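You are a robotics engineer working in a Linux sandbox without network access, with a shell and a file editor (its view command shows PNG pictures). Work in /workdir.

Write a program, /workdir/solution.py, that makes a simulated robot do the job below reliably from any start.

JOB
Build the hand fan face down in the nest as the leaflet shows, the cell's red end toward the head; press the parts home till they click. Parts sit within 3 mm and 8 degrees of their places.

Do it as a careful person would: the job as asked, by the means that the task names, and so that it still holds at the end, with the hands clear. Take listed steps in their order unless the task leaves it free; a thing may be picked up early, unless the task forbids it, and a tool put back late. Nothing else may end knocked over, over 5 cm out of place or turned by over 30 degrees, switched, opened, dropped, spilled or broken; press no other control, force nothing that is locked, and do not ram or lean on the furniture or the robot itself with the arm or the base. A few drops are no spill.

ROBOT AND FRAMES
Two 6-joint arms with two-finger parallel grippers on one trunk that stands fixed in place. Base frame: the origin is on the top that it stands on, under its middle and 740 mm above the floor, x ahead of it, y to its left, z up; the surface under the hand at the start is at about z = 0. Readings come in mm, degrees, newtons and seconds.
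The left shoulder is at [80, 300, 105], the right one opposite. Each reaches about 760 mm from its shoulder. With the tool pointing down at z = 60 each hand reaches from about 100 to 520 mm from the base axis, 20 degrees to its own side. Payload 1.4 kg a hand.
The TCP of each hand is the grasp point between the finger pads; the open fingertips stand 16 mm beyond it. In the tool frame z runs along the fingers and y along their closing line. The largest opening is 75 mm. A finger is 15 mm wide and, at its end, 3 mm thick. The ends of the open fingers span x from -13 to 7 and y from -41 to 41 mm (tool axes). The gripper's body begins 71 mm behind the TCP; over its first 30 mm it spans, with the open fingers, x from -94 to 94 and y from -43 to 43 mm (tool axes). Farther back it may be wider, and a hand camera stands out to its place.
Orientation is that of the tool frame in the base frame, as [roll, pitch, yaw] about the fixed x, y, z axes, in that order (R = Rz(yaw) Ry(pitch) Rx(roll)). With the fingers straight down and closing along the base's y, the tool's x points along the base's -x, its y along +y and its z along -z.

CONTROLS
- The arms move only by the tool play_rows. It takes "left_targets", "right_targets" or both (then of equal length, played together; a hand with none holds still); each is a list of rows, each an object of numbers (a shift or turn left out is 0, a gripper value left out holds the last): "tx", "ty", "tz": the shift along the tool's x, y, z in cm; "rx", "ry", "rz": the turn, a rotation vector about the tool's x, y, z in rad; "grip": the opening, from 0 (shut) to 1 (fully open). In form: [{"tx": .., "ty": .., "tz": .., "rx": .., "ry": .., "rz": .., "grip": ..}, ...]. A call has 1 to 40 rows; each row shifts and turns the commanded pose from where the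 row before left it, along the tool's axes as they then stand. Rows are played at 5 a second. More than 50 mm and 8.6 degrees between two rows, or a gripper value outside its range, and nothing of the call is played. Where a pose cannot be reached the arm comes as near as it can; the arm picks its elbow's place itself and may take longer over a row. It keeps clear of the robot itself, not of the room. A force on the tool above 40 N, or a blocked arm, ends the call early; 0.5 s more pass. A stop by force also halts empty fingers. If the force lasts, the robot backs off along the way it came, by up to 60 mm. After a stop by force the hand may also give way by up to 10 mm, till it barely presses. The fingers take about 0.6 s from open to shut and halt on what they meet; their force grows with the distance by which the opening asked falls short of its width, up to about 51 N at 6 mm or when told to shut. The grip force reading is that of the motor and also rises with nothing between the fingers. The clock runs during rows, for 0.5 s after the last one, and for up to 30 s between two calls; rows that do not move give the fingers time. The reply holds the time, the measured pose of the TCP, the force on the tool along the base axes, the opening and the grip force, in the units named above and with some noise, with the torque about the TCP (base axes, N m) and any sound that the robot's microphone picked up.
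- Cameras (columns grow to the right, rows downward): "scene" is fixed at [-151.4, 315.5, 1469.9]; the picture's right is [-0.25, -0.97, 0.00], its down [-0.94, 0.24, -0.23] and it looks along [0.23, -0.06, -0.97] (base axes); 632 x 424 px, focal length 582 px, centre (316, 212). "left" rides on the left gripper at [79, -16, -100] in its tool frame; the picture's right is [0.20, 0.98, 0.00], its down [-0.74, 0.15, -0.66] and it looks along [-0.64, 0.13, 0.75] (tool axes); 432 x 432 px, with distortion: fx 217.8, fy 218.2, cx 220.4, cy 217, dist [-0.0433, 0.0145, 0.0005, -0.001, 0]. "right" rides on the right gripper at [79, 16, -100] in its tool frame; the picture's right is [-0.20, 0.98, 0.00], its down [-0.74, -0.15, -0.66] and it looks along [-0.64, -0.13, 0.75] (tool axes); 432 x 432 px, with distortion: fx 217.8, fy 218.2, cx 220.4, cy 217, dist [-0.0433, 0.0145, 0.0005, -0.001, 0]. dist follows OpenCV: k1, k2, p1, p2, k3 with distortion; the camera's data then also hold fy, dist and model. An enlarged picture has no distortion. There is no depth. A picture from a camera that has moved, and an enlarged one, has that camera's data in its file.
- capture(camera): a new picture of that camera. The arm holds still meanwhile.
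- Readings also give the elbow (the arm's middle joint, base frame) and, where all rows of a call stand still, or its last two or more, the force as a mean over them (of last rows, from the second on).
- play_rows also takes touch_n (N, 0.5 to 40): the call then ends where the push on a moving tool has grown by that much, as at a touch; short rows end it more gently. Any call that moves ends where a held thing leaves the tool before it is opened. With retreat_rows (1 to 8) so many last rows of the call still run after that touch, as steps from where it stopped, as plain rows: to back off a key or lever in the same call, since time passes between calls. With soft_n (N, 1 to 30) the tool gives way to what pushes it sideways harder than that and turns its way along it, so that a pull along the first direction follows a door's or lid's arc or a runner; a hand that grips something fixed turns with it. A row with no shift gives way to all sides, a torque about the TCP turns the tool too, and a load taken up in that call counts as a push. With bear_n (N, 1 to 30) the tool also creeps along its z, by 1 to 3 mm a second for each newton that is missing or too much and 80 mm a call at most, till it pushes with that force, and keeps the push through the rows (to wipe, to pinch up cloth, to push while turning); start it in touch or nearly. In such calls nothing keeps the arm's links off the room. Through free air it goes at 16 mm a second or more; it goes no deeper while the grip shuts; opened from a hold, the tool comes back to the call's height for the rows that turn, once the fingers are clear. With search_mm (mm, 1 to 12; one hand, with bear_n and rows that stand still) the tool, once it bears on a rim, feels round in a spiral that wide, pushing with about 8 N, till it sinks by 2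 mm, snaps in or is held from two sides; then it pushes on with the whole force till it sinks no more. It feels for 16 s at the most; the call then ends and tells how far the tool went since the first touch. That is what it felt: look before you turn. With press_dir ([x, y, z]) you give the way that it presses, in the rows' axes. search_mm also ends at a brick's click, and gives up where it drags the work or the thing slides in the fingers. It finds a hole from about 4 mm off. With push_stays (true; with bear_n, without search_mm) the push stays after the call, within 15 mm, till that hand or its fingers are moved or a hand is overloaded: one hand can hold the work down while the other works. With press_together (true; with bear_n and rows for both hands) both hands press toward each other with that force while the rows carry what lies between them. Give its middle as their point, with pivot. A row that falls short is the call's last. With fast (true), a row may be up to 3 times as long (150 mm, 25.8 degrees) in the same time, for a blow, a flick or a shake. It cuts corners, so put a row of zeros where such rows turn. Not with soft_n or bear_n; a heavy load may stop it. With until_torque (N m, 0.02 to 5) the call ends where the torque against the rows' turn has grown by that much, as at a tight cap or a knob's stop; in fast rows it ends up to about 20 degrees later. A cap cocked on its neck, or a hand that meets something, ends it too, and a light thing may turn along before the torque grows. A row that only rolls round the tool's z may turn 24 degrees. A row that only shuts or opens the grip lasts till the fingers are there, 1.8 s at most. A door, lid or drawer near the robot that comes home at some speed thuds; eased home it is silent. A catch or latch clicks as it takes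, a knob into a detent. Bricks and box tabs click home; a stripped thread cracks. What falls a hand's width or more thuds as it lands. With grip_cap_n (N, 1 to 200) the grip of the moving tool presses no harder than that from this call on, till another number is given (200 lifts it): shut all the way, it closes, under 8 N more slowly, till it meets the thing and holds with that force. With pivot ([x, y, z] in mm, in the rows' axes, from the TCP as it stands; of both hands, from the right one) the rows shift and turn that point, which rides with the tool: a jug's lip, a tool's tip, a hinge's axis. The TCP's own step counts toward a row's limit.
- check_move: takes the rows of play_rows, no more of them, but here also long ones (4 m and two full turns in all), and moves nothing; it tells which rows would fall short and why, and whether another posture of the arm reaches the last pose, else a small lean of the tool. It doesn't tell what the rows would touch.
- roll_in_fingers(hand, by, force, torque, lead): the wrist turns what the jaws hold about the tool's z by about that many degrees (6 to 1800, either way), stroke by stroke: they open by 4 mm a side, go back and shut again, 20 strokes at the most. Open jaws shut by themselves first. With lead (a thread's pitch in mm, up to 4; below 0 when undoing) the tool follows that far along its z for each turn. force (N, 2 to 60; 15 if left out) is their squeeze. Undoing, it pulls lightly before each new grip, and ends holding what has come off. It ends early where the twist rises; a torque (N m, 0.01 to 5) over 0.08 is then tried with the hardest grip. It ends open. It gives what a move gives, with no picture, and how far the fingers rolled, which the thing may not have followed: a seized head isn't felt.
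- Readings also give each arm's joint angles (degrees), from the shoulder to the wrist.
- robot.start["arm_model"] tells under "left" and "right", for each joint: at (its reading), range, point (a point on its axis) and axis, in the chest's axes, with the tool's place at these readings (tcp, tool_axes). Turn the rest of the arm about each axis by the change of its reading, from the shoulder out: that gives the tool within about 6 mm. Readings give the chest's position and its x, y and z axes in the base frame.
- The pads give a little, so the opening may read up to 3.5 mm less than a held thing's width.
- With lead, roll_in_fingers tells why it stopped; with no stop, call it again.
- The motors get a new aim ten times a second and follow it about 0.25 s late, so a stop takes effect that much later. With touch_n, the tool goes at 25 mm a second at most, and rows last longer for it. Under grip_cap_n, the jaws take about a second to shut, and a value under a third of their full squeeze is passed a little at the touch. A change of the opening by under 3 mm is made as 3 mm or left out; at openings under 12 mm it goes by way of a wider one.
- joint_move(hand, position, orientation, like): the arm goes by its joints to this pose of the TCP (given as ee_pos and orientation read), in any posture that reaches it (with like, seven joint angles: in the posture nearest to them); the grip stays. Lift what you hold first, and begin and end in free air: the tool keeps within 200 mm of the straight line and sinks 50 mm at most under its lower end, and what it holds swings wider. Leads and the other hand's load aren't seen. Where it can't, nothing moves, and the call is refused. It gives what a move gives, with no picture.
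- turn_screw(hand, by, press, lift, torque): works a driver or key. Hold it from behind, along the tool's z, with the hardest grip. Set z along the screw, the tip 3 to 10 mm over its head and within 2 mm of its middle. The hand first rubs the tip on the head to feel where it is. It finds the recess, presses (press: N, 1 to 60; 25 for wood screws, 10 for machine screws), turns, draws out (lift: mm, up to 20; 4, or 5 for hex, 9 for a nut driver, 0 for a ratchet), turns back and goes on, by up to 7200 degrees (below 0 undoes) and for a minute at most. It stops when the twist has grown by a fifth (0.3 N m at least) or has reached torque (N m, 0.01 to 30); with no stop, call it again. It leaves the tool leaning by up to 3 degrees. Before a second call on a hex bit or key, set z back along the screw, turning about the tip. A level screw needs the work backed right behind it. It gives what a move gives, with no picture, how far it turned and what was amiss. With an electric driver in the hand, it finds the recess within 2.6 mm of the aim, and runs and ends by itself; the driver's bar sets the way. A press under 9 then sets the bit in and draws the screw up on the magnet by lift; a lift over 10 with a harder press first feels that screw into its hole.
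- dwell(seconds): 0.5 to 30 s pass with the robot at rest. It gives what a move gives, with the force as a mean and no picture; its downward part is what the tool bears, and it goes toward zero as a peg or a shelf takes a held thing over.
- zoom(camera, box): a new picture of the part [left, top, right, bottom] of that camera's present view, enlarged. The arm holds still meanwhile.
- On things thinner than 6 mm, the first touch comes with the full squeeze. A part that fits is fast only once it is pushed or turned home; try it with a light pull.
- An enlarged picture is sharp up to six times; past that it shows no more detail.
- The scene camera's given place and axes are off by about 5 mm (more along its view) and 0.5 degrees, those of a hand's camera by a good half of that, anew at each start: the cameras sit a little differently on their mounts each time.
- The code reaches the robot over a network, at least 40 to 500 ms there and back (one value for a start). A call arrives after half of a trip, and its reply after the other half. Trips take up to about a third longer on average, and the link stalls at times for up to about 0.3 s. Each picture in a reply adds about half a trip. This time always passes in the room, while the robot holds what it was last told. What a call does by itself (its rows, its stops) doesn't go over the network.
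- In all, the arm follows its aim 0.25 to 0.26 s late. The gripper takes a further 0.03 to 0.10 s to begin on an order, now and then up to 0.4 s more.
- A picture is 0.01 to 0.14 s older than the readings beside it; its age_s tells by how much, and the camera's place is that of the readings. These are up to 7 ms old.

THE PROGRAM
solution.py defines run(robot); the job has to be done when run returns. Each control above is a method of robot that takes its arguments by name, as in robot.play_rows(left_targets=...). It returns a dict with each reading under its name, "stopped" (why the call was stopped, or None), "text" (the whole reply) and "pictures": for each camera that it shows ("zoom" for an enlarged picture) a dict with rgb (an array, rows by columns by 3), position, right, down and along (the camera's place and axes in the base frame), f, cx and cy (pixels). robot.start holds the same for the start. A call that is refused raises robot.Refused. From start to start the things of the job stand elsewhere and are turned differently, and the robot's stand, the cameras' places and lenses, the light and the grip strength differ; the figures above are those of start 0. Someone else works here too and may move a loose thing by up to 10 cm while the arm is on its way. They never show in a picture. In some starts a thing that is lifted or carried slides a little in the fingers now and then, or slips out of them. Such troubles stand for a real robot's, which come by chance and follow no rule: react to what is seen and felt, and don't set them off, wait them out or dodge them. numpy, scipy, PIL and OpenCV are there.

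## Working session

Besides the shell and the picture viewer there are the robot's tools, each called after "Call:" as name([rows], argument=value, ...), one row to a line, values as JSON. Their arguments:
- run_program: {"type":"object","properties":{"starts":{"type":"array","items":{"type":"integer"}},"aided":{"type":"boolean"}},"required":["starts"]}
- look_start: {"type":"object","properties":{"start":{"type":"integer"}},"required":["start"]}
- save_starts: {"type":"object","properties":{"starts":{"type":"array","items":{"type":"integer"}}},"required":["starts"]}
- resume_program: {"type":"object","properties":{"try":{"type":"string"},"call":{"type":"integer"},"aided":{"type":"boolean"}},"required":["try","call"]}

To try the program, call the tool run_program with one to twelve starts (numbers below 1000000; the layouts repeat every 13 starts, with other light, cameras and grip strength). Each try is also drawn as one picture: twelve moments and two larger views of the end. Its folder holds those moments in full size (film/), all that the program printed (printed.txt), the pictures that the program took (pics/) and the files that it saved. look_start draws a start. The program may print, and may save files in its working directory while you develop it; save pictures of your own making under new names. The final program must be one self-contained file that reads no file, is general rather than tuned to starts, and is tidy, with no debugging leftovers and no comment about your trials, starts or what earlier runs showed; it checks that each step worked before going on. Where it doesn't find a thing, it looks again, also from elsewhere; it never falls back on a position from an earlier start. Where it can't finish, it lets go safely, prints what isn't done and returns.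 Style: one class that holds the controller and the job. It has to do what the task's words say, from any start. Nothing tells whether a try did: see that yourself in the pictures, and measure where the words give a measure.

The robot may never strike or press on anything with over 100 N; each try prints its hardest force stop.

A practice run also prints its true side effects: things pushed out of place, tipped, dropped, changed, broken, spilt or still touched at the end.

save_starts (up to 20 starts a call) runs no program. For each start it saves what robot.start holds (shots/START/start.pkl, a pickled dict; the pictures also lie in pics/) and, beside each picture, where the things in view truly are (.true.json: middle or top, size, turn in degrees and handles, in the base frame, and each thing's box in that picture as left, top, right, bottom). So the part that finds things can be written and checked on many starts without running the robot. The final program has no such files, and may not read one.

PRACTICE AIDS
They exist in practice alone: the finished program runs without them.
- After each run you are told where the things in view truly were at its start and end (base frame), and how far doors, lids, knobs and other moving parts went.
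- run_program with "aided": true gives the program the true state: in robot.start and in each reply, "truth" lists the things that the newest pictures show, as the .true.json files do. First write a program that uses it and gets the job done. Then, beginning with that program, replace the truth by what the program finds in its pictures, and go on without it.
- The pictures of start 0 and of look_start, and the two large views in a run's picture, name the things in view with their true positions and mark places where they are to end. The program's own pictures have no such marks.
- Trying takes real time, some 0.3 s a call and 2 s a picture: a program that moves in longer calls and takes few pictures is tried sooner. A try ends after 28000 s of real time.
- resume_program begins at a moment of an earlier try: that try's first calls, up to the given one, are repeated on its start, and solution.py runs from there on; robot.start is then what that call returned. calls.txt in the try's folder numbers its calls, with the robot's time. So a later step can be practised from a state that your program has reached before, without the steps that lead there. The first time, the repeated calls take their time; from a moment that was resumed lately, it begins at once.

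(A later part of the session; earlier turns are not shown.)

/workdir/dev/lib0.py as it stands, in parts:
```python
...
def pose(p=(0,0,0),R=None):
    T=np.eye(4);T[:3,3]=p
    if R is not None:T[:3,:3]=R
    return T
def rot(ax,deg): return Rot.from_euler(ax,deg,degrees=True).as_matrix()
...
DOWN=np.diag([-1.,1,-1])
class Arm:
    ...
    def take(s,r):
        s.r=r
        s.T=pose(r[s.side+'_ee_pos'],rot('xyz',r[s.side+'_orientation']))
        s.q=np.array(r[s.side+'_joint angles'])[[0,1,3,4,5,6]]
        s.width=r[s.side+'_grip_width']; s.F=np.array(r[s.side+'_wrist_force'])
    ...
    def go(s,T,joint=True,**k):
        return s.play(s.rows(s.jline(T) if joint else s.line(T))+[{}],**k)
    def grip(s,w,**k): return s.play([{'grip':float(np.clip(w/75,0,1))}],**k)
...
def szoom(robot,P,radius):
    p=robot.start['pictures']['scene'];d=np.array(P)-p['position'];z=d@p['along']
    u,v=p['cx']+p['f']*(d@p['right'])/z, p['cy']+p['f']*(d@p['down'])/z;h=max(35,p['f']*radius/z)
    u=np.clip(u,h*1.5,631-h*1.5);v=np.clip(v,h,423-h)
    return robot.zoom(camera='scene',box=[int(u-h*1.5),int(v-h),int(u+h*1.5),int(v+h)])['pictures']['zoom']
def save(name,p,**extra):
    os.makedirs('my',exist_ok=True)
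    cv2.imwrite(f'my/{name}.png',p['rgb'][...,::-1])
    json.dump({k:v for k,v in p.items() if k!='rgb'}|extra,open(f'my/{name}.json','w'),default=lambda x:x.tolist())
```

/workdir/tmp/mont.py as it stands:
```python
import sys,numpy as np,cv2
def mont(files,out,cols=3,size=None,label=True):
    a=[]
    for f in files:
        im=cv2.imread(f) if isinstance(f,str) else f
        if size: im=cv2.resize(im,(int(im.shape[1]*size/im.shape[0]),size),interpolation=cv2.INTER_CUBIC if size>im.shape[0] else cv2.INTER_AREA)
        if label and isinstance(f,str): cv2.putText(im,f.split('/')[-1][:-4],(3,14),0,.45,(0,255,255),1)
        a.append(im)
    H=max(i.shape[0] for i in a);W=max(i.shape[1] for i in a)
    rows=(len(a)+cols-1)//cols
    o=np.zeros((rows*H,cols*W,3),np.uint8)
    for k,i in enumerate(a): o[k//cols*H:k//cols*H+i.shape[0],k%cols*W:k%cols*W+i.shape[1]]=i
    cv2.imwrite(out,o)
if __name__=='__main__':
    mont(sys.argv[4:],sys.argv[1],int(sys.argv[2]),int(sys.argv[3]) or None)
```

Call:
run_program(starts=[4])

```text
start 4: the program ran to its end; ended at 106 s after 72 calls; force stops 0; side effects: hf stock2 was pushed out of place; hf stock3 was pushed out of place; picture: runs/008_start4/film.png
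truly, at the start (base frame, mm): front housing middle [407.0, 360.0, 13.0], turned -135.0 degrees; ceramic cooler tile middle [287.0, 256.0, 16.0], turned -111.0 degrees; round grille middle [244.0, -67.0, 6.0], turned 102.0 degrees; copper heat sink middle [362.0, 254.0, 5.0], turned 164.0 degrees; small motor middle [183.0, 139.0, 8.0], turned -59.0 degrees; small rotor middle [375.0, 161.0, 8.0], turned -95.0 degrees; bare frame middle [169.0, 447.0, 9.0], turned 87.0 degrees; driver board middle [269.0, 209.0, 19.0], turned -111.0 degrees; banded cell middle [353.0, -254.0, 9.0], turned 88.0 degrees; cell clamp middle [406.0, -132.0, 6.0], turned -76.0 degrees; wire loop middle [251.0, 163.0, 16.0], turned -111.0 degrees; open back shell middle [385.0, -4.0, 17.0], turned -26.0 degrees; trim ring middle [84.0, -76.0, 5.0], turned 68.0 degrees; parts pallet middle [269.0, 209.0, 8.0], turned -111.0 degrees; carton of rotors middle [593.0, -255.0, 85.0], turned -89.0 degrees; carton of back shells middle [599.0, 405.0, 70.0], turned -91.0 degrees
truly, at the end (base frame, mm): front housing middle [407.0, 360.0, 13.0], turned -135.0 degrees; ceramic cooler tile middle [287.0, 256.0, 16.0], turned -111.0 degrees; round grille middle [244.0, -67.0, 6.0], turned 102.0 degrees; copper heat sink middle [362.0, 254.0, 5.0], turned 164.0 degrees; small motor middle [183.0, 139.0, 8.0], turned -59.0 degrees; small rotor middle [375.0, 161.0, 8.0], turned -95.0 degrees; bare frame middle [169.0, 447.0, 9.0], turned 87.0 degrees; driver board middle [269.0, 209.0, 19.0], turned -111.0 degrees; banded cell middle [353.0, -254.0, 9.0], turned 88.0 degrees; cell clamp middle [406.0, -132.0, 6.0], turned -76.0 degrees; wire loop middle [251.0, 163.0, 16.0], turned -111.0 degrees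; open back shell middle [385.0, -4.0, 17.0], turned -26.0 degrees; trim ring middle [84.0, -76.0, 5.0], turned 68.0 degrees; parts pallet middle [269.0, 209.0, 8.0], turned -111.0 degrees; carton of back shells middle [599.0, 405.0, 70.0], turned -91.0 degrees; hand fan leaflet middle [585.0, 77.0, 133.0], turned -90.0 degrees
framea 0 0 [-3.8 -2.   0.4] [0.2 0.3 0.1]
framea -80 0 [1.7 1.5 0.1] [-0.1  0.1  0.6]
framea 0 20 [ 0.7 -0.4  1.7] [ 0.   0.3 -0.8]
framea 80 0 [-1.4 -1.5 -1.1] [ 0.3 -0.1 -0.6]
frameb 0 0 [-2.9 -3.5  0.5] [-0.3  0.5  0.5]
frameb -80 0 [2.4 2.2 1.1] [ 0.1 -0.3  0.7]
STOP None ["left hand out of reach, approached as far as the arm can: row 9 (row 9: the arm would meet the robot's body; short by 1.0 mm and 6.0 degrees)"]
resync [ -7.62601425 -25.56280386   1.2       ] [-50.5 -13.4 133.3  59.7  90.1 -11.1]
frameb 80 0 [ -7.6 -25.6   1.2] [  0.3   0.2 -94. ]
framec 0 0 [-4.2 -6.4 -0.3] [-0.4  0.5  0. ]
framec -80 0 [-0.7  0.5  0.4] [-0.1 -0.1  1. ]
STOP None ["left hand out of reach, approached as far as the arm can: row 7 (row 7: the arm would meet the robot's body; short by 2.0 mm and 8.0 degrees)"]
resync [ -0.20241507 -23.37172176   0.4       ] [-60.7 -18.8 137.2  61.5  90.  -27. ]
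framec 80 0 [ -0.2 -23.4   0.4] [  -0.     0.  -114.5]
loop 0 0 [-4.  -1.4  1.5] [-0.6  0.4  0.2]
loop -80 0 [ 0.7 -1.2  0.9] [-0.3  0.5  1.3]
loop 0 20 [-0.9 -2.3  0.6] [-0.1  0.5 -0.1]
loop 80 0 [-3.  -0.5 -0.7] [-0.3 -0.1 -0.1]
nest 0 0 [ 1.3 -1.6  3. ] [-0.8 -0.3  1. ]
nest -80 0 [ 0.7 -0.1 -1.4] [0.2 0.7 1.1]
nest 0 20 [-1.  -2.2  0.1] [ 0.   0.4 -0.5]
nest 80 0 [-1.8 -0.1  2. ] [-0.5 -0.3 -0.1]
skip shell 0 0 [45.66222047 62.59703759 23.32611101 93.74990104 89.99214046  3.34885358]
shell 0 25 [-2.6 -1.7  2.1] [-0.   0.3  0.1]
shell 60 20 [-1.6 -0.1  2.2] [-0.  -0.4 -0.4]
shell -60 20 [ 0.7 -0.7 -4.3] [-0.1  0.8  0.4]
clamp 0 0 [1.6 1.6 5.7] [ 0.2 -1.1 -0.1]
clamp -80 0 [-2.9  3.8 -2.7] [0.3 0.8 1.7]
clamp 0 20 [ 0.  -2.3 -4. ] [-0.2  1.1 -0.5]
clamp 80 0 [ 0.1 -2.5  1.4] [ 0.  -0.4 -0.7]
resync [ 3.2        37.81393606 10.4       ] [13.6 23.1 92.2 61.4 84.7 -2.7]
cell 0 0 [ 3.2 37.8 10.4] [ 5.8 -2.4  7.5]
resync [-30.73972333   2.66066555   3.4       ] [ -0.9   9.6 111.5  64.7  89.1  68.9]
cell -80 0 [-30.7   2.7   3.4] [1.  5.8 1.2]
resync [ -9.2 -10.6 -15.9] [ -2.1   8.8 107.7  72.7  91.4  72.9]
resync [ 77.20519016 -12.05824677 -20.2       ] [ 76.7  18.4 107.9  54.5 103.9  -3.1]
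ring 0 0 [ 77.2 -12.1 -20.2] [ -3.4 -13.4  -4. ]
resync [-23.9770585    1.22301875 -10.6       ] [ 72.9  -0.9 126.9  57.4  84.4  67.8]
ring -80 0 [-24.    1.2 -10.6] [-1.5  6.4  1.1]
ring 0 20 [-1.4 -2.4  1.3] [-0.2  0.9 -1.1]
```

```bash
cd /workdir; R=runs/008_start4/my; python3 tmp/mont.py tmp/a.png 4 0 $R/framea*.png $R/frameb[01].png $R/framec[01].png $R/loop*; python3 tmp/mont.py tmp/b.png 4 0 $R/nest*.png $R/shell*.png $R/ring2.png $R/clamp[123].png runs/007_start5/my/rotor2.png
```

```text
Traceback (most recent call last):
  File "/workdir/tmp/mont.py", line 15, in <module>
    mont(sys.argv[4:],sys.argv[1],int(sys.argv[2]),int(sys.argv[3]) or None)
    ~~~~^^^^^^^^^^^^^^^^^^^^^^^^^^^^^^^^^^^^^^^^^^^^^^^^^^^^^^^^^^^^^^^^^^^^
  File "/workdir/tmp/mont.py", line 9, in mont
    H=max(i.shape[0] for i in a);W=max(i.shape[1] for i in a)
  File "/workdir/tmp/mont.py", line 9, in <genexpr>
    H=max(i.shape[0] for i in a);W=max(i.shape[1] for i in a)
          ^^^^^^^
AttributeError: 'NoneType' object has no attribute 'shape'
```

View /workdir/tmp/a.png

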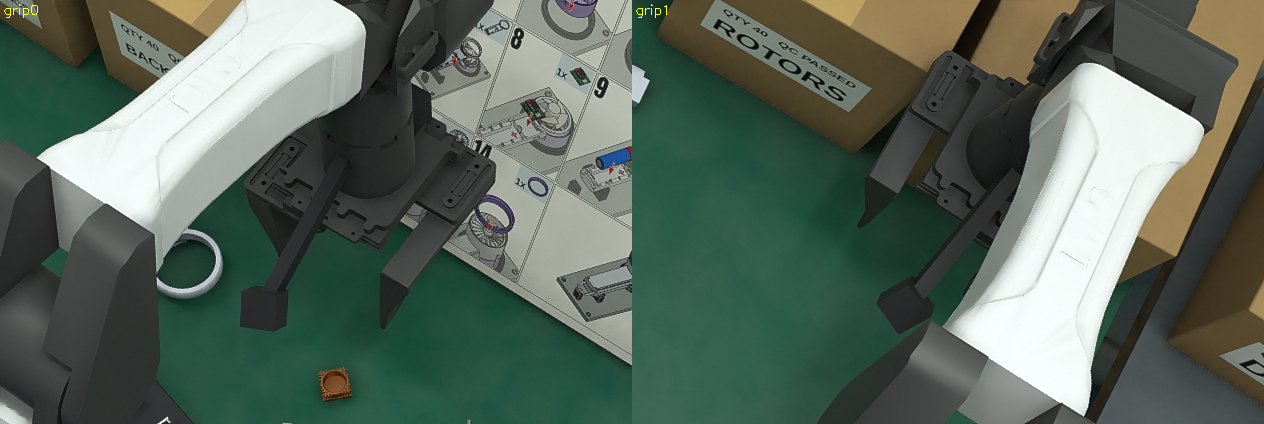

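View /workdir/tmp/b.png

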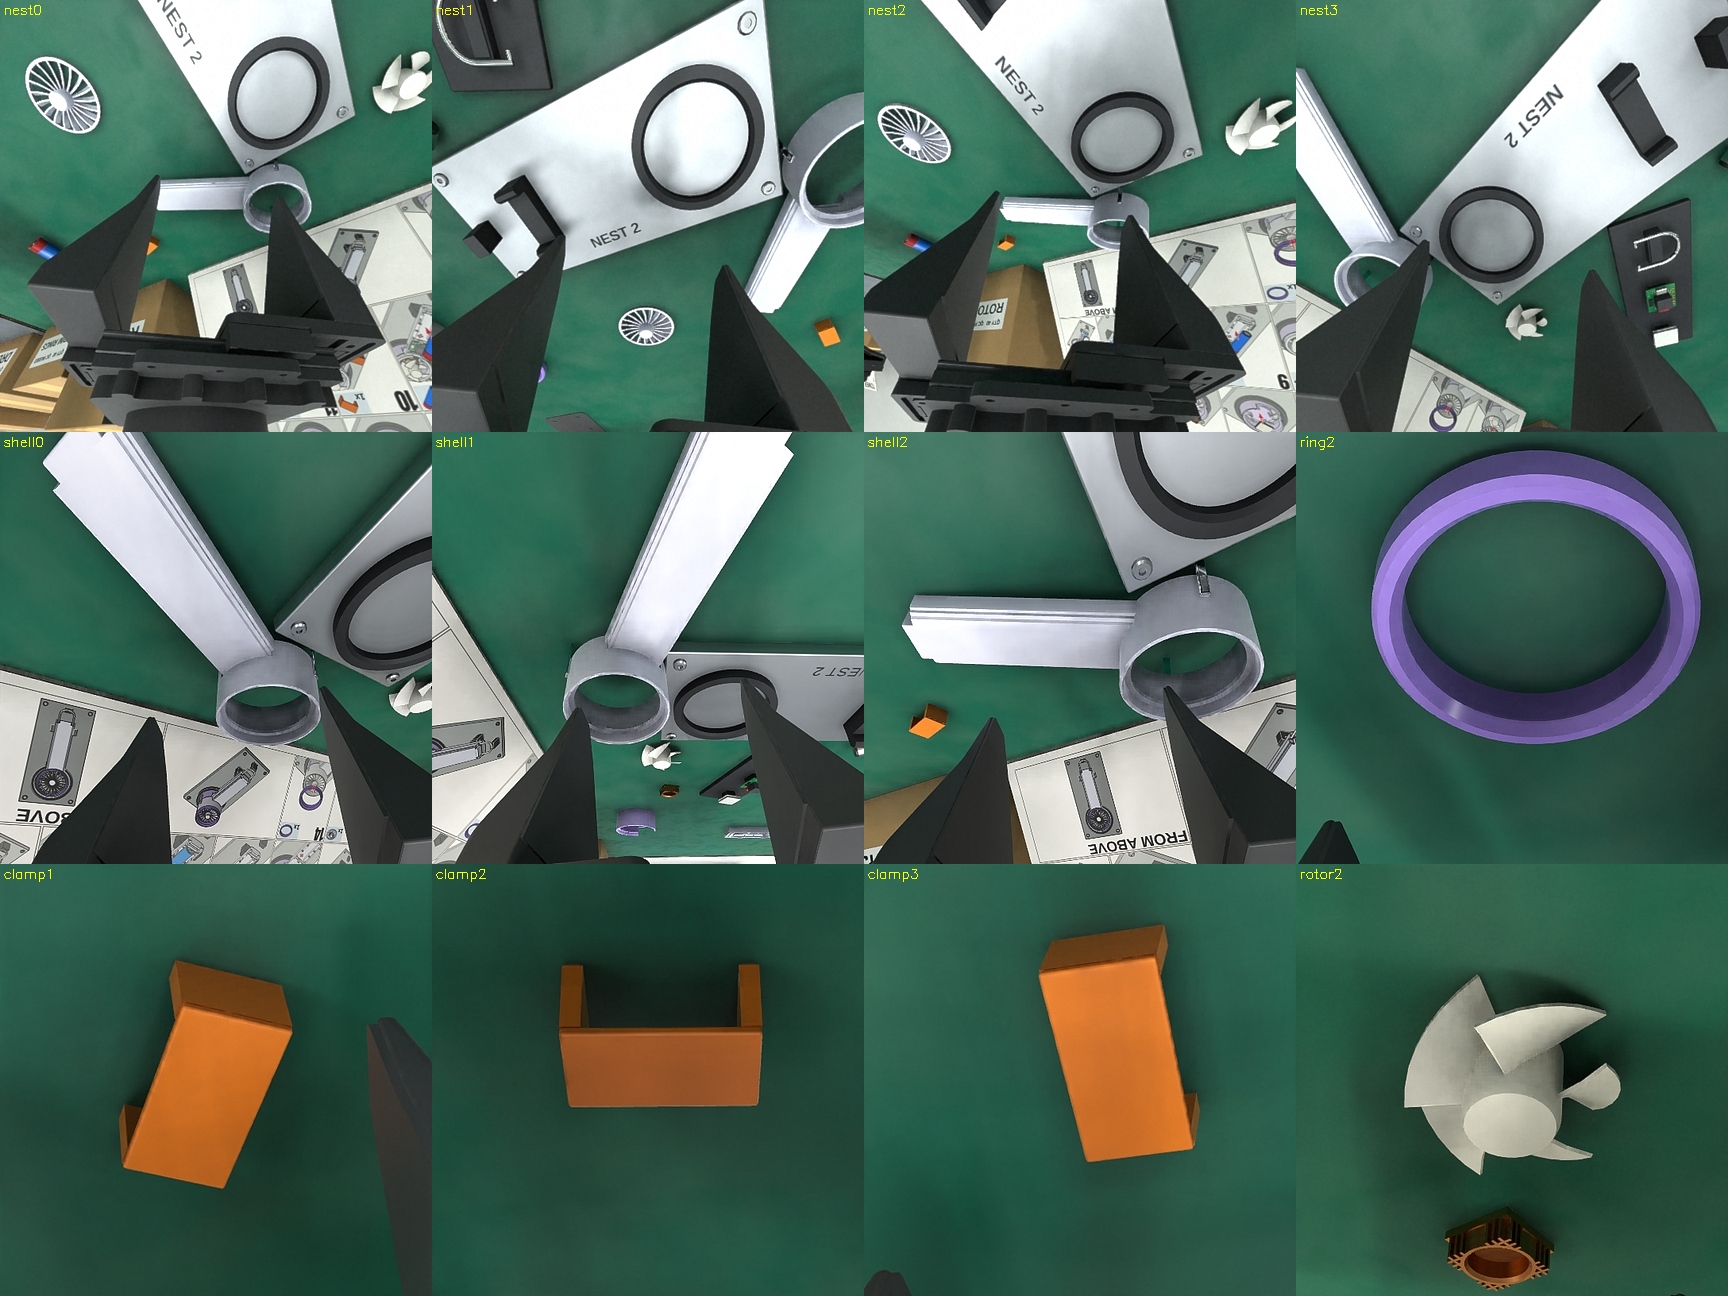

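```bash
cd /workdir; R=runs/008_start4/my; python3 tmp/mont.py tmp/a.png 4 0 $R/framea*.png $R/frameb[01].png $R/framec[01].png $R/loop*.png
```

```text
(no output)
```

View /workdir/tmp/a.png

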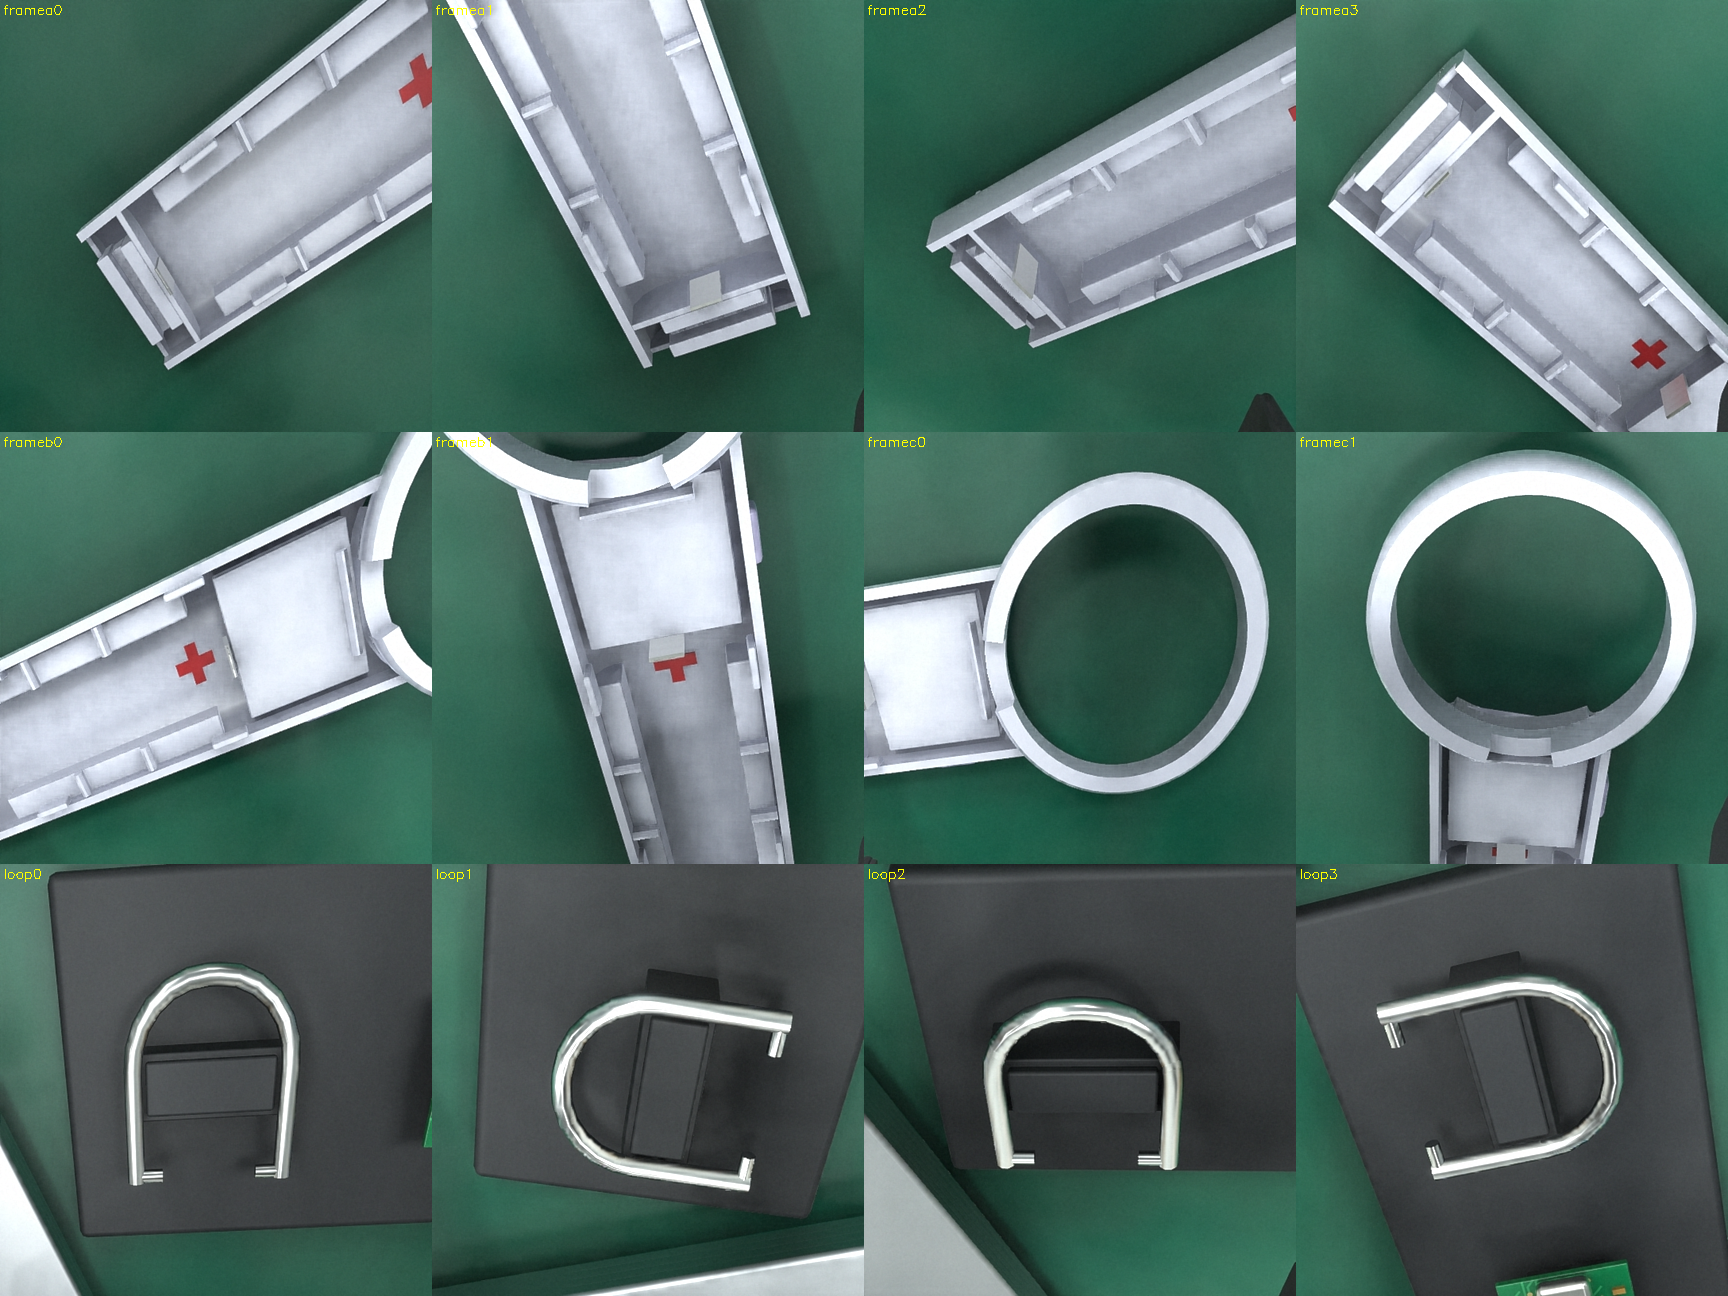

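```bash
cd /workdir
cat > dev/t1.py <<'E'
def run(robot):
    L=Arm(robot,'left');Rr=Arm(robot,'right')
    L.go(pose([240,300,110],DOWN));Rr.go(pose([240,-300,110],DOWN))
    for A,sg in((L,1),(Rr,-1)):
        A.go(pose([60-40,sg*(300+180),130],rot('z',sg*100)@DOWN))
    r=robot.capture(camera='scene'); save('scene',r['pictures']['scene'],truth=r['truth'])
    T={t['name']:t for t in r['truth']}
    for n,t in T.items():
        if 'carton' in n or 'leaflet' in n or 'pallet' in n: continue
        if max(t['size'])>100:
            a=np.radians(t['yaw']);d=np.array([-np.sin(a),np.cos(a),0])*40
            for k in(-1,1): save(n.split()[-1]+str(k+1),szoom(robot,t['centre']+k*d,30),truth=t)
        else: save(n.split()[-1],szoom(robot,t['centre'],30),truth=t)
    if abs(robot.start['pictures']['scene']['position'][0]+219.5)<20:
        C=robot.start['pictures']['scene']['position']
        P=np.array([250,0,330.]);v=(C-P)/np.linalg.norm(C-P)
        z=np.cross(v,[0,0,1.]);z/=np.linalg.norm(z);z*=np.sign(z[0])
        for k,R in enumerate((np.c_[-v,np.cross(z,-v),z],np.c_[np.cross(v,z),v,z],np.c_[np.cross(-v,z),-v,z],np.c_[v,np.cross(z,v),z])):
            try: r=robot.joint_move(hand='left',position=P,orientation=Rot.from_matrix(R).as_euler('xyz',degrees=True))
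            except robot.Refused as e: print(k,e);continue
            L.take(r);L.cmd=L.T.copy()
            for w in (75,20):
                L.grip(w)
                save(f'g{k}_{w}a',szoom(robot,P-z*90,110),T=L.T)
                save(f'g{k}_{w}b',szoom(robot,P-z*15,45),T=L.T)
E
cat dev/lib0.py dev/t1.py > solution.py
```

```text
(no output)
```

Call:
run_program(starts=[11,3,4,12,9,2], aided=true)

```text
start 11: the program ran to its end; ended at 24 s after 35 calls; force stops 0; side effects: none; picture: runs/009_start11/film.png
truly, at the start (base frame, mm): front housing middle [439.0, 216.0, 13.0], turned -7.0 degrees; round grille middle [135.0, 9.0, 6.0], turned -172.0 degrees; copper heat sink middle [246.0, 263.0, 5.0], turned -56.0 degrees; small motor middle [120.0, 234.0, 8.0], turned -175.0 degrees; small rotor middle [280.0, 344.0, 8.0], turned 137.0 degrees; bare frame middle [382.0, 417.0, 9.0], turned 7.0 degrees; driver board middle [187.0, 377.0, 19.0], turned -88.0 degrees; banded cell middle [332.0, 264.0, 9.0], turned 24.0 degrees; cell clamp middle [211.0, -151.0, 6.0], turned -110.0 degrees; wire loop middle [188.0, 327.0, 16.0], turned -88.0 degrees; open back shell middle [389.0, 43.0, 17.0], turned -13.0 degrees; trim ring middle [139.0, 114.0, 5.0], turned -117.0 degrees; carton of trim rings middle [599.0, -345.0, 55.0], turned -88.0 degrees; hand fan leaflet middle [604.0, 189.0, 133.0], turned -87.0 degrees; carton of rotors middle [593.0, -155.0, 85.0], turned -89.0 degrees; parts pallet middle [187.0, 377.0, 8.0], turned -88.0 degrees
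truly, at the end (base frame, mm): front housing middle [439.0, 216.0, 13.0], turned -7.0 degrees; ceramic cooler tile middle [186.0, 427.0, 16.0], turned -88.0 degrees; round grille middle [135.0, 9.0, 6.0], turned -172.0 degrees; copper heat sink middle [246.0, 263.0, 5.0], turned -56.0 degrees; small motor middle [120.0, 234.0, 8.0], turned -175.0 degrees; small rotor middle [280.0, 344.0, 8.0], turned 137.0 degrees; bare frame middle [382.0, 417.0, 9.0], turned 7.0 degrees; driver board middle [187.0, 377.0, 19.0], turned -88.0 degrees; banded cell middle [332.0, 264.0, 9.0], turned 24.0 degrees; wire loop middle [188.0, 327.0, 16.0], turned -88.0 degrees; open back shell middle [389.0, 43.0, 17.0], turned -13.0 degrees; trim ring middle [139.0, 114.0, 5.0], turned -117.0 degrees; carton of rotors middle [593.0, -155.0, 85.0], turned -89.0 degrees
1 it found no way there; nothing moved
3 it found no way there; nothing moved

start 3: the program ran to its end; ended at 18 s after 24 calls; force stops 0; side effects: none; picture: runs/009_start3/film.png
truly, at the start (base frame, mm): front housing middle [244.0, 163.0, 13.0], turned -133.0 degrees; ceramic cooler tile middle [159.0, 25.0, 16.0], turned -97.0 degrees; round grille middle [261.0, -462.0, 6.0], turned -124.0 degrees; copper heat sink middle [221.0, 91.0, 5.0], turned 69.0 degrees; small motor middle [30.0, 94.0, 8.0], turned 12.0 degrees; small rotor middle [94.0, 150.0, 8.0], turned -131.0 degrees; bare frame middle [365.0, 14.0, 9.0], turned 13.0 degrees; driver board middle [153.0, -25.0, 19.0], turned -97.0 degrees; banded cell middle [380.0, -218.0, 9.0], turned -144.0 degrees; cell clamp middle [237.0, -306.0, 6.0], turned -132.0 degrees; wire loop middle [146.0, -75.0, 16.0], turned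 -97.0 degrees; open back shell middle [363.0, -361.0, 17.0], turned -2.0 degrees; trim ring middle [122.0, -544.0, 5.0], turned 36.0 degrees; carton of front housings middle [543.0, 345.0, 55.0], turned -92.0 degrees; hand fan leaflet middle [550.0, -183.0, 133.0], turned -86.0 degrees; carton of back shells middle [549.0, 155.0, 70.0], turned -91.0 degrees
truly, at the end (base frame, mm): front housing middle [244.0, 163.0, 13.0], turned -133.0 degrees; ceramic cooler tile middle [159.0, 25.0, 16.0], turned -97.0 degrees; round grille middle [261.0, -462.0, 6.0], turned -124.0 degrees; copper heat sink middle [221.0, 91.0, 5.0], turned 69.0 degrees; small motor middle [30.0, 94.0, 8.0], turned 12.0 degrees; small rotor middle [94.0, 150.0, 8.0], turned -131.0 degrees; bare frame middle [365.0, 14.0, 9.0], turned 13.0 degrees; driver board middle [153.0, -25.0, 19.0], turned -97.0 degrees; banded cell middle [380.0, -218.0, 9.0], turned -144.0 degrees; cell clamp middle [237.0, -306.0, 6.0], turned -132.0 degrees; wire loop middle [146.0, -75.0, 16.0], turned -97.0 degrees; open back shell middle [363.0, -361.0, 17.0], turned -2.0 degrees; trim ring middle [122.0, -544.0, 5.0], turned 36.0 degrees
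0 it found no way there; nothing moved
1 it found no way there; nothing moved
2 it found no way there; nothing moved
3 it found no way there; nothing moved

start 4: the program ran to its end; ended at 13 s after 20 calls; force stops 0; side effects: none; picture: runs/009_start4/film.png
truly, at the start (base frame, mm): front housing middle [407.0, 360.0, 13.0], turned -135.0 degrees; ceramic cooler tile middle [287.0, 256.0, 16.0], turned -111.0 degrees; round grille middle [244.0, -67.0, 6.0], turned 102.0 degrees; copper heat sink middle [362.0, 254.0, 5.0], turned 164.0 degrees; small motor middle [183.0, 139.0, 8.0], turned -59.0 degrees; small rotor middle [375.0, 161.0, 8.0], turned -95.0 degrees; bare frame middle [169.0, 447.0, 9.0], turned 87.0 degrees; driver board middle [269.0, 209.0, 19.0], turned -111.0 degrees; banded cell middle [353.0, -254.0, 9.0], turned 88.0 degrees; cell clamp middle [406.0, -132.0, 6.0], turned -76.0 degrees; wire loop middle [251.0, 163.0, 16.0], turned -111.0 degrees; open back shell middle [385.0, -4.0, 17.0], turned -26.0 degrees; trim ring middle [84.0, -76.0, 5.0], turned 68.0 degrees; parts pallet middle [269.0, 209.0, 8.0], turned -111.0 degrees; carton of rotors middle [593.0, -255.0, 85.0], turned -89.0 degrees; carton of back shells middle [599.0, 405.0, 70.0], turned -91.0 degrees
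truly, at the end (base frame, mm): front housing middle [407.0, 360.0, 13.0], turned -135.0 degrees; ceramic cooler tile middle [287.0, 256.0, 16.0], turned -111.0 degrees; round grille middle [244.0, -67.0, 6.0], turned 102.0 degrees; copper heat sink middle [362.0, 254.0, 5.0], turned 164.0 degrees; small motor middle [183.0, 139.0, 8.0], turned -59.0 degrees; small rotor middle [375.0, 161.0, 8.0], turned -95.0 degrees; bare frame middle [169.0, 447.0, 9.0], turned 87.0 degrees; driver board middle [269.0, 209.0, 19.0], turned -111.0 degrees; banded cell middle [353.0, -254.0, 9.0], turned 88.0 degrees; cell clamp middle [406.0, -132.0, 6.0], turned -76.0 degrees; wire loop middle [251.0, 163.0, 16.0], turned -111.0 degrees; open back shell middle [385.0, -4.0, 17.0], turned -26.0 degrees; trim ring middle [84.0, -76.0, 5.0], turned 68.0 degrees; parts pallet middle [269.0, 209.0, 8.0], turned -111.0 degrees

start 12: the program ran to its end; ended at 17 s after 20 calls; force stops 0; side effects: none; picture: runs/009_start12/film.png
truly, at the start (base frame, mm): front housing middle [267.0, 520.0, 13.0], turned -61.0 degrees; ceramic cooler tile middle [175.0, 423.0, 16.0], turned -71.0 degrees; round grille middle [187.0, 65.0, 6.0], turned -134.0 degrees; copper heat sink middle [430.0, 269.0, 5.0], turned -170.0 degrees; small motor middle [89.0, 179.0, 8.0], turned 52.0 degrees; small rotor middle [164.0, 248.0, 8.0], turned -164.0 degrees; bare frame middle [318.0, 348.0, 9.0], turned 164.0 degrees; driver board middle [191.0, 376.0, 19.0], turned -71.0 degrees; banded cell middle [281.0, 75.0, 9.0], turned 115.0 degrees; cell clamp middle [397.0, 204.0, 6.0], turned 77.0 degrees; wire loop middle [206.0, 328.0, 16.0], turned -71.0 degrees; open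 back shell middle [391.0, 53.0, 17.0], turned 7.0 degrees; hand fan leaflet middle [581.0, 179.0, 133.0], turned -83.0 degrees; carton of trim rings middle [599.0, -345.0, 55.0], turned -88.0 degrees; carton of rotors middle [593.0, -155.0, 85.0], turned -89.0 degrees; parts pallet middle [191.0, 376.0, 8.0], turned -71.0 degrees
truly, at the end (base frame, mm): front housing middle [267.0, 520.0, 13.0], turned -61.0 degrees; ceramic cooler tile middle [175.0, 423.0, 16.0], turned -71.0 degrees; round grille middle [187.0, 65.0, 6.0], turned -134.0 degrees; copper heat sink middle [430.0, 269.0, 5.0], turned -170.0 degrees; small motor middle [89.0, 179.0, 8.0], turned 52.0 degrees; small rotor middle [164.0, 248.0, 8.0], turned -164.0 degrees; bare frame middle [318.0, 348.0, 9.0], turned 164.0 degrees; driver board middle [191.0, 376.0, 19.0], turned -71.0 degrees; banded cell middle [281.0, 75.0, 9.0], turned 115.0 degrees; cell clamp middle [397.0, 204.0, 6.0], turned 77.0 degrees; wire loop middle [206.0, 328.0, 16.0], turned -71.0 degrees; open back shell middle [391.0, 53.0, 17.0], turned 7.0 degrees; trim ring middle [286.0, -179.0, 5.0], turned 127.0 degrees; parts pallet middle [191.0, 376.0, 8.0], turned -71.0 degrees

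start 9: the program ran to its end; ended at 14 s after 19 calls; force stops 0; side effects: none; picture: runs/009_start9/film.png
truly, at the start (base frame, mm): front housing middle [352.0, 278.0, 13.0], turned 117.0 degrees; round grille middle [221.0, 40.0, 6.0], turned 19.0 degrees; copper heat sink middle [407.0, 182.0, 5.0], turned -95.0 degrees; small motor middle [219.0, 499.0, 8.0], turned 65.0 degrees; small rotor middle [408.0, 501.0, 8.0], turned -34.0 degrees; bare frame middle [139.0, 141.0, 9.0], turned -91.0 degrees; driver board middle [225.0, 336.0, 19.0], turned -86.0 degrees; banded cell middle [113.0, -36.0, 9.0], turned -126.0 degrees; cell clamp middle [124.0, 58.0, 6.0], turned -143.0 degrees; wire loop middle [228.0, 286.0, 16.0], turned -86.0 degrees; open back shell middle [412.0, 51.0, 17.0], turned 3.0 degrees; trim ring middle [210.0, -102.0, 5.0], turned 141.0 degrees; parts pallet middle [225.0, 336.0, 8.0], turned -86.0 degrees; carton of trim rings middle [599.0, -345.0, 55.0], turned -88.0 degrees; hand fan leaflet middle [588.0, 160.0, 133.0], turned -90.0 degrees; carton of rotors middle [593.0, -155.0, 85.0], turned -89.0 degrees
truly, at the end (base frame, mm): front housing middle [352.0, 278.0, 13.0], turned 117.0 degrees; ceramic cooler tile middle [222.0, 386.0, 16.0], turned -86.0 degrees; round grille middle [221.0, 40.0, 6.0], turned 19.0 degrees; copper heat sink middle [407.0, 182.0, 5.0], turned -95.0 degrees; small rotor middle [408.0, 501.0, 8.0], turned -34.0 degrees; bare frame middle [139.0, 141.0, 9.0], turned -91.0 degrees; driver board middle [225.0, 336.0, 19.0], turned -86.0 degrees; banded cell middle [113.0, -36.0, 9.0], turned -126.0 degrees; cell clamp middle [124.0, 58.0, 6.0], turned -143.0 degrees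; wire loop middle [228.0, 286.0, 16.0], turned -86.0 degrees; open back shell middle [412.0, 51.0, 17.0], turned 3.0 degrees; trim ring middle [210.0, -102.0, 5.0], turned 141.0 degrees; parts pallet middle [225.0, 336.0, 8.0], turned -86.0 degrees

start 2: the program ran to its end; ended at 13 s after 20 calls; force stops 0; side effects: none; picture: runs/009_start2/film.png
truly, at the start (base frame, mm): front housing middle [341.0, 389.0, 13.0], turned 106.0 degrees; ceramic cooler tile middle [225.0, 390.0, 16.0], turned -108.0 degrees; round grille middle [252.0, 92.0, 6.0], turned -128.0 degrees; copper heat sink middle [318.0, 485.0, 5.0], turned 26.0 degrees; small motor middle [343.0, 288.0, 8.0], turned 60.0 degrees; small rotor middle [380.0, 551.0, 8.0], turned -149.0 degrees; bare frame middle [132.0, 525.0, 9.0], turned 148.0 degrees; driver board middle [210.0, 342.0, 19.0], turned -108.0 degrees; banded cell middle [128.0, 80.0, 9.0], turned 13.0 degrees; cell clamp middle [212.0, -17.0, 6.0], turned 92.0 degrees; wire loop middle [194.0, 295.0, 16.0], turned -108.0 degrees; open back shell middle [352.0, 11.0, 17.0], turned 5.0 degrees; trim ring middle [352.0, -136.0, 5.0], turned 7.0 degrees; hand fan leaflet middle [521.0, 188.0, 133.0], turned -91.0 degrees; carton of trim rings middle [599.0, -345.0, 55.0], turned -88.0 degrees; parts pallet middle [210.0, 342.0, 8.0], turned -108.0 degrees
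truly, at the end (base frame, mm): front housing middle [341.0, 389.0, 13.0], turned 106.0 degrees; ceramic cooler tile middle [225.0, 390.0, 16.0], turned -108.0 degrees; round grille middle [252.0, 92.0, 6.0], turned -128.0 degrees; copper heat sink middle [318.0, 485.0, 5.0], turned 26.0 degrees; small motor middle [343.0, 288.0, 8.0], turned 60.0 degrees; small rotor middle [380.0, 551.0, 8.0], turned -149.0 degrees; bare frame middle [132.0, 525.0, 9.0], turned 148.0 degrees; driver board middle [210.0, 342.0, 19.0], turned -108.0 degrees; banded cell middle [128.0, 80.0, 9.0], turned 13.0 degrees; cell clamp middle [212.0, -17.0, 6.0], turned 92.0 degrees; wire loop middle [194.0, 295.0, 16.0], turned -108.0 degrees; open back shell middle [352.0, 11.0, 17.0], turned 5.0 degrees; trim ring middle [352.0, -136.0, 5.0], turned 7.0 degrees; parts pallet middle [210.0, 342.0, 8.0], turned -108.0 degrees
```

```bash
cd /workdir; ls runs/*/my | tail -130 | grep -v json | tr '\n' ' '
```

```text
cell.png clamp.png frame0.png frame2.png grille.png housing.png loop.png motor.png ring.png rotor.png scene.png shell0.png shell2.png sink.png tile.png  runs/009_start3/my: board.png cell.png clamp.png frame0.png frame2.png grille.png housing.png loop.png motor.png ring.png rotor.png scene.png shell0.png shell2.png sink.png tile.png  runs/009_start4/my: board.png cell.png clamp.png frame0.png frame2.png grille.png housing.png loop.png motor.png ring.png rotor.png scene.png shell0.png shell2.png sink.png tile.png  runs/009_start9/my: board.png cell.png clamp.png frame0.png frame2.png grille.png housing.png loop.png ring.png rotor.png scene.png shell0.png shell2.png sink.png tile.png 
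```

```bash
cd /workdir; R=runs/009_start11/my; python3 tmp/mont.py tmp/a.png 2 0 $R/g0_75a.png $R/g0_20b.png $R/g2_75a.png $R/g2_20b.png
```

```text
(no output)
```

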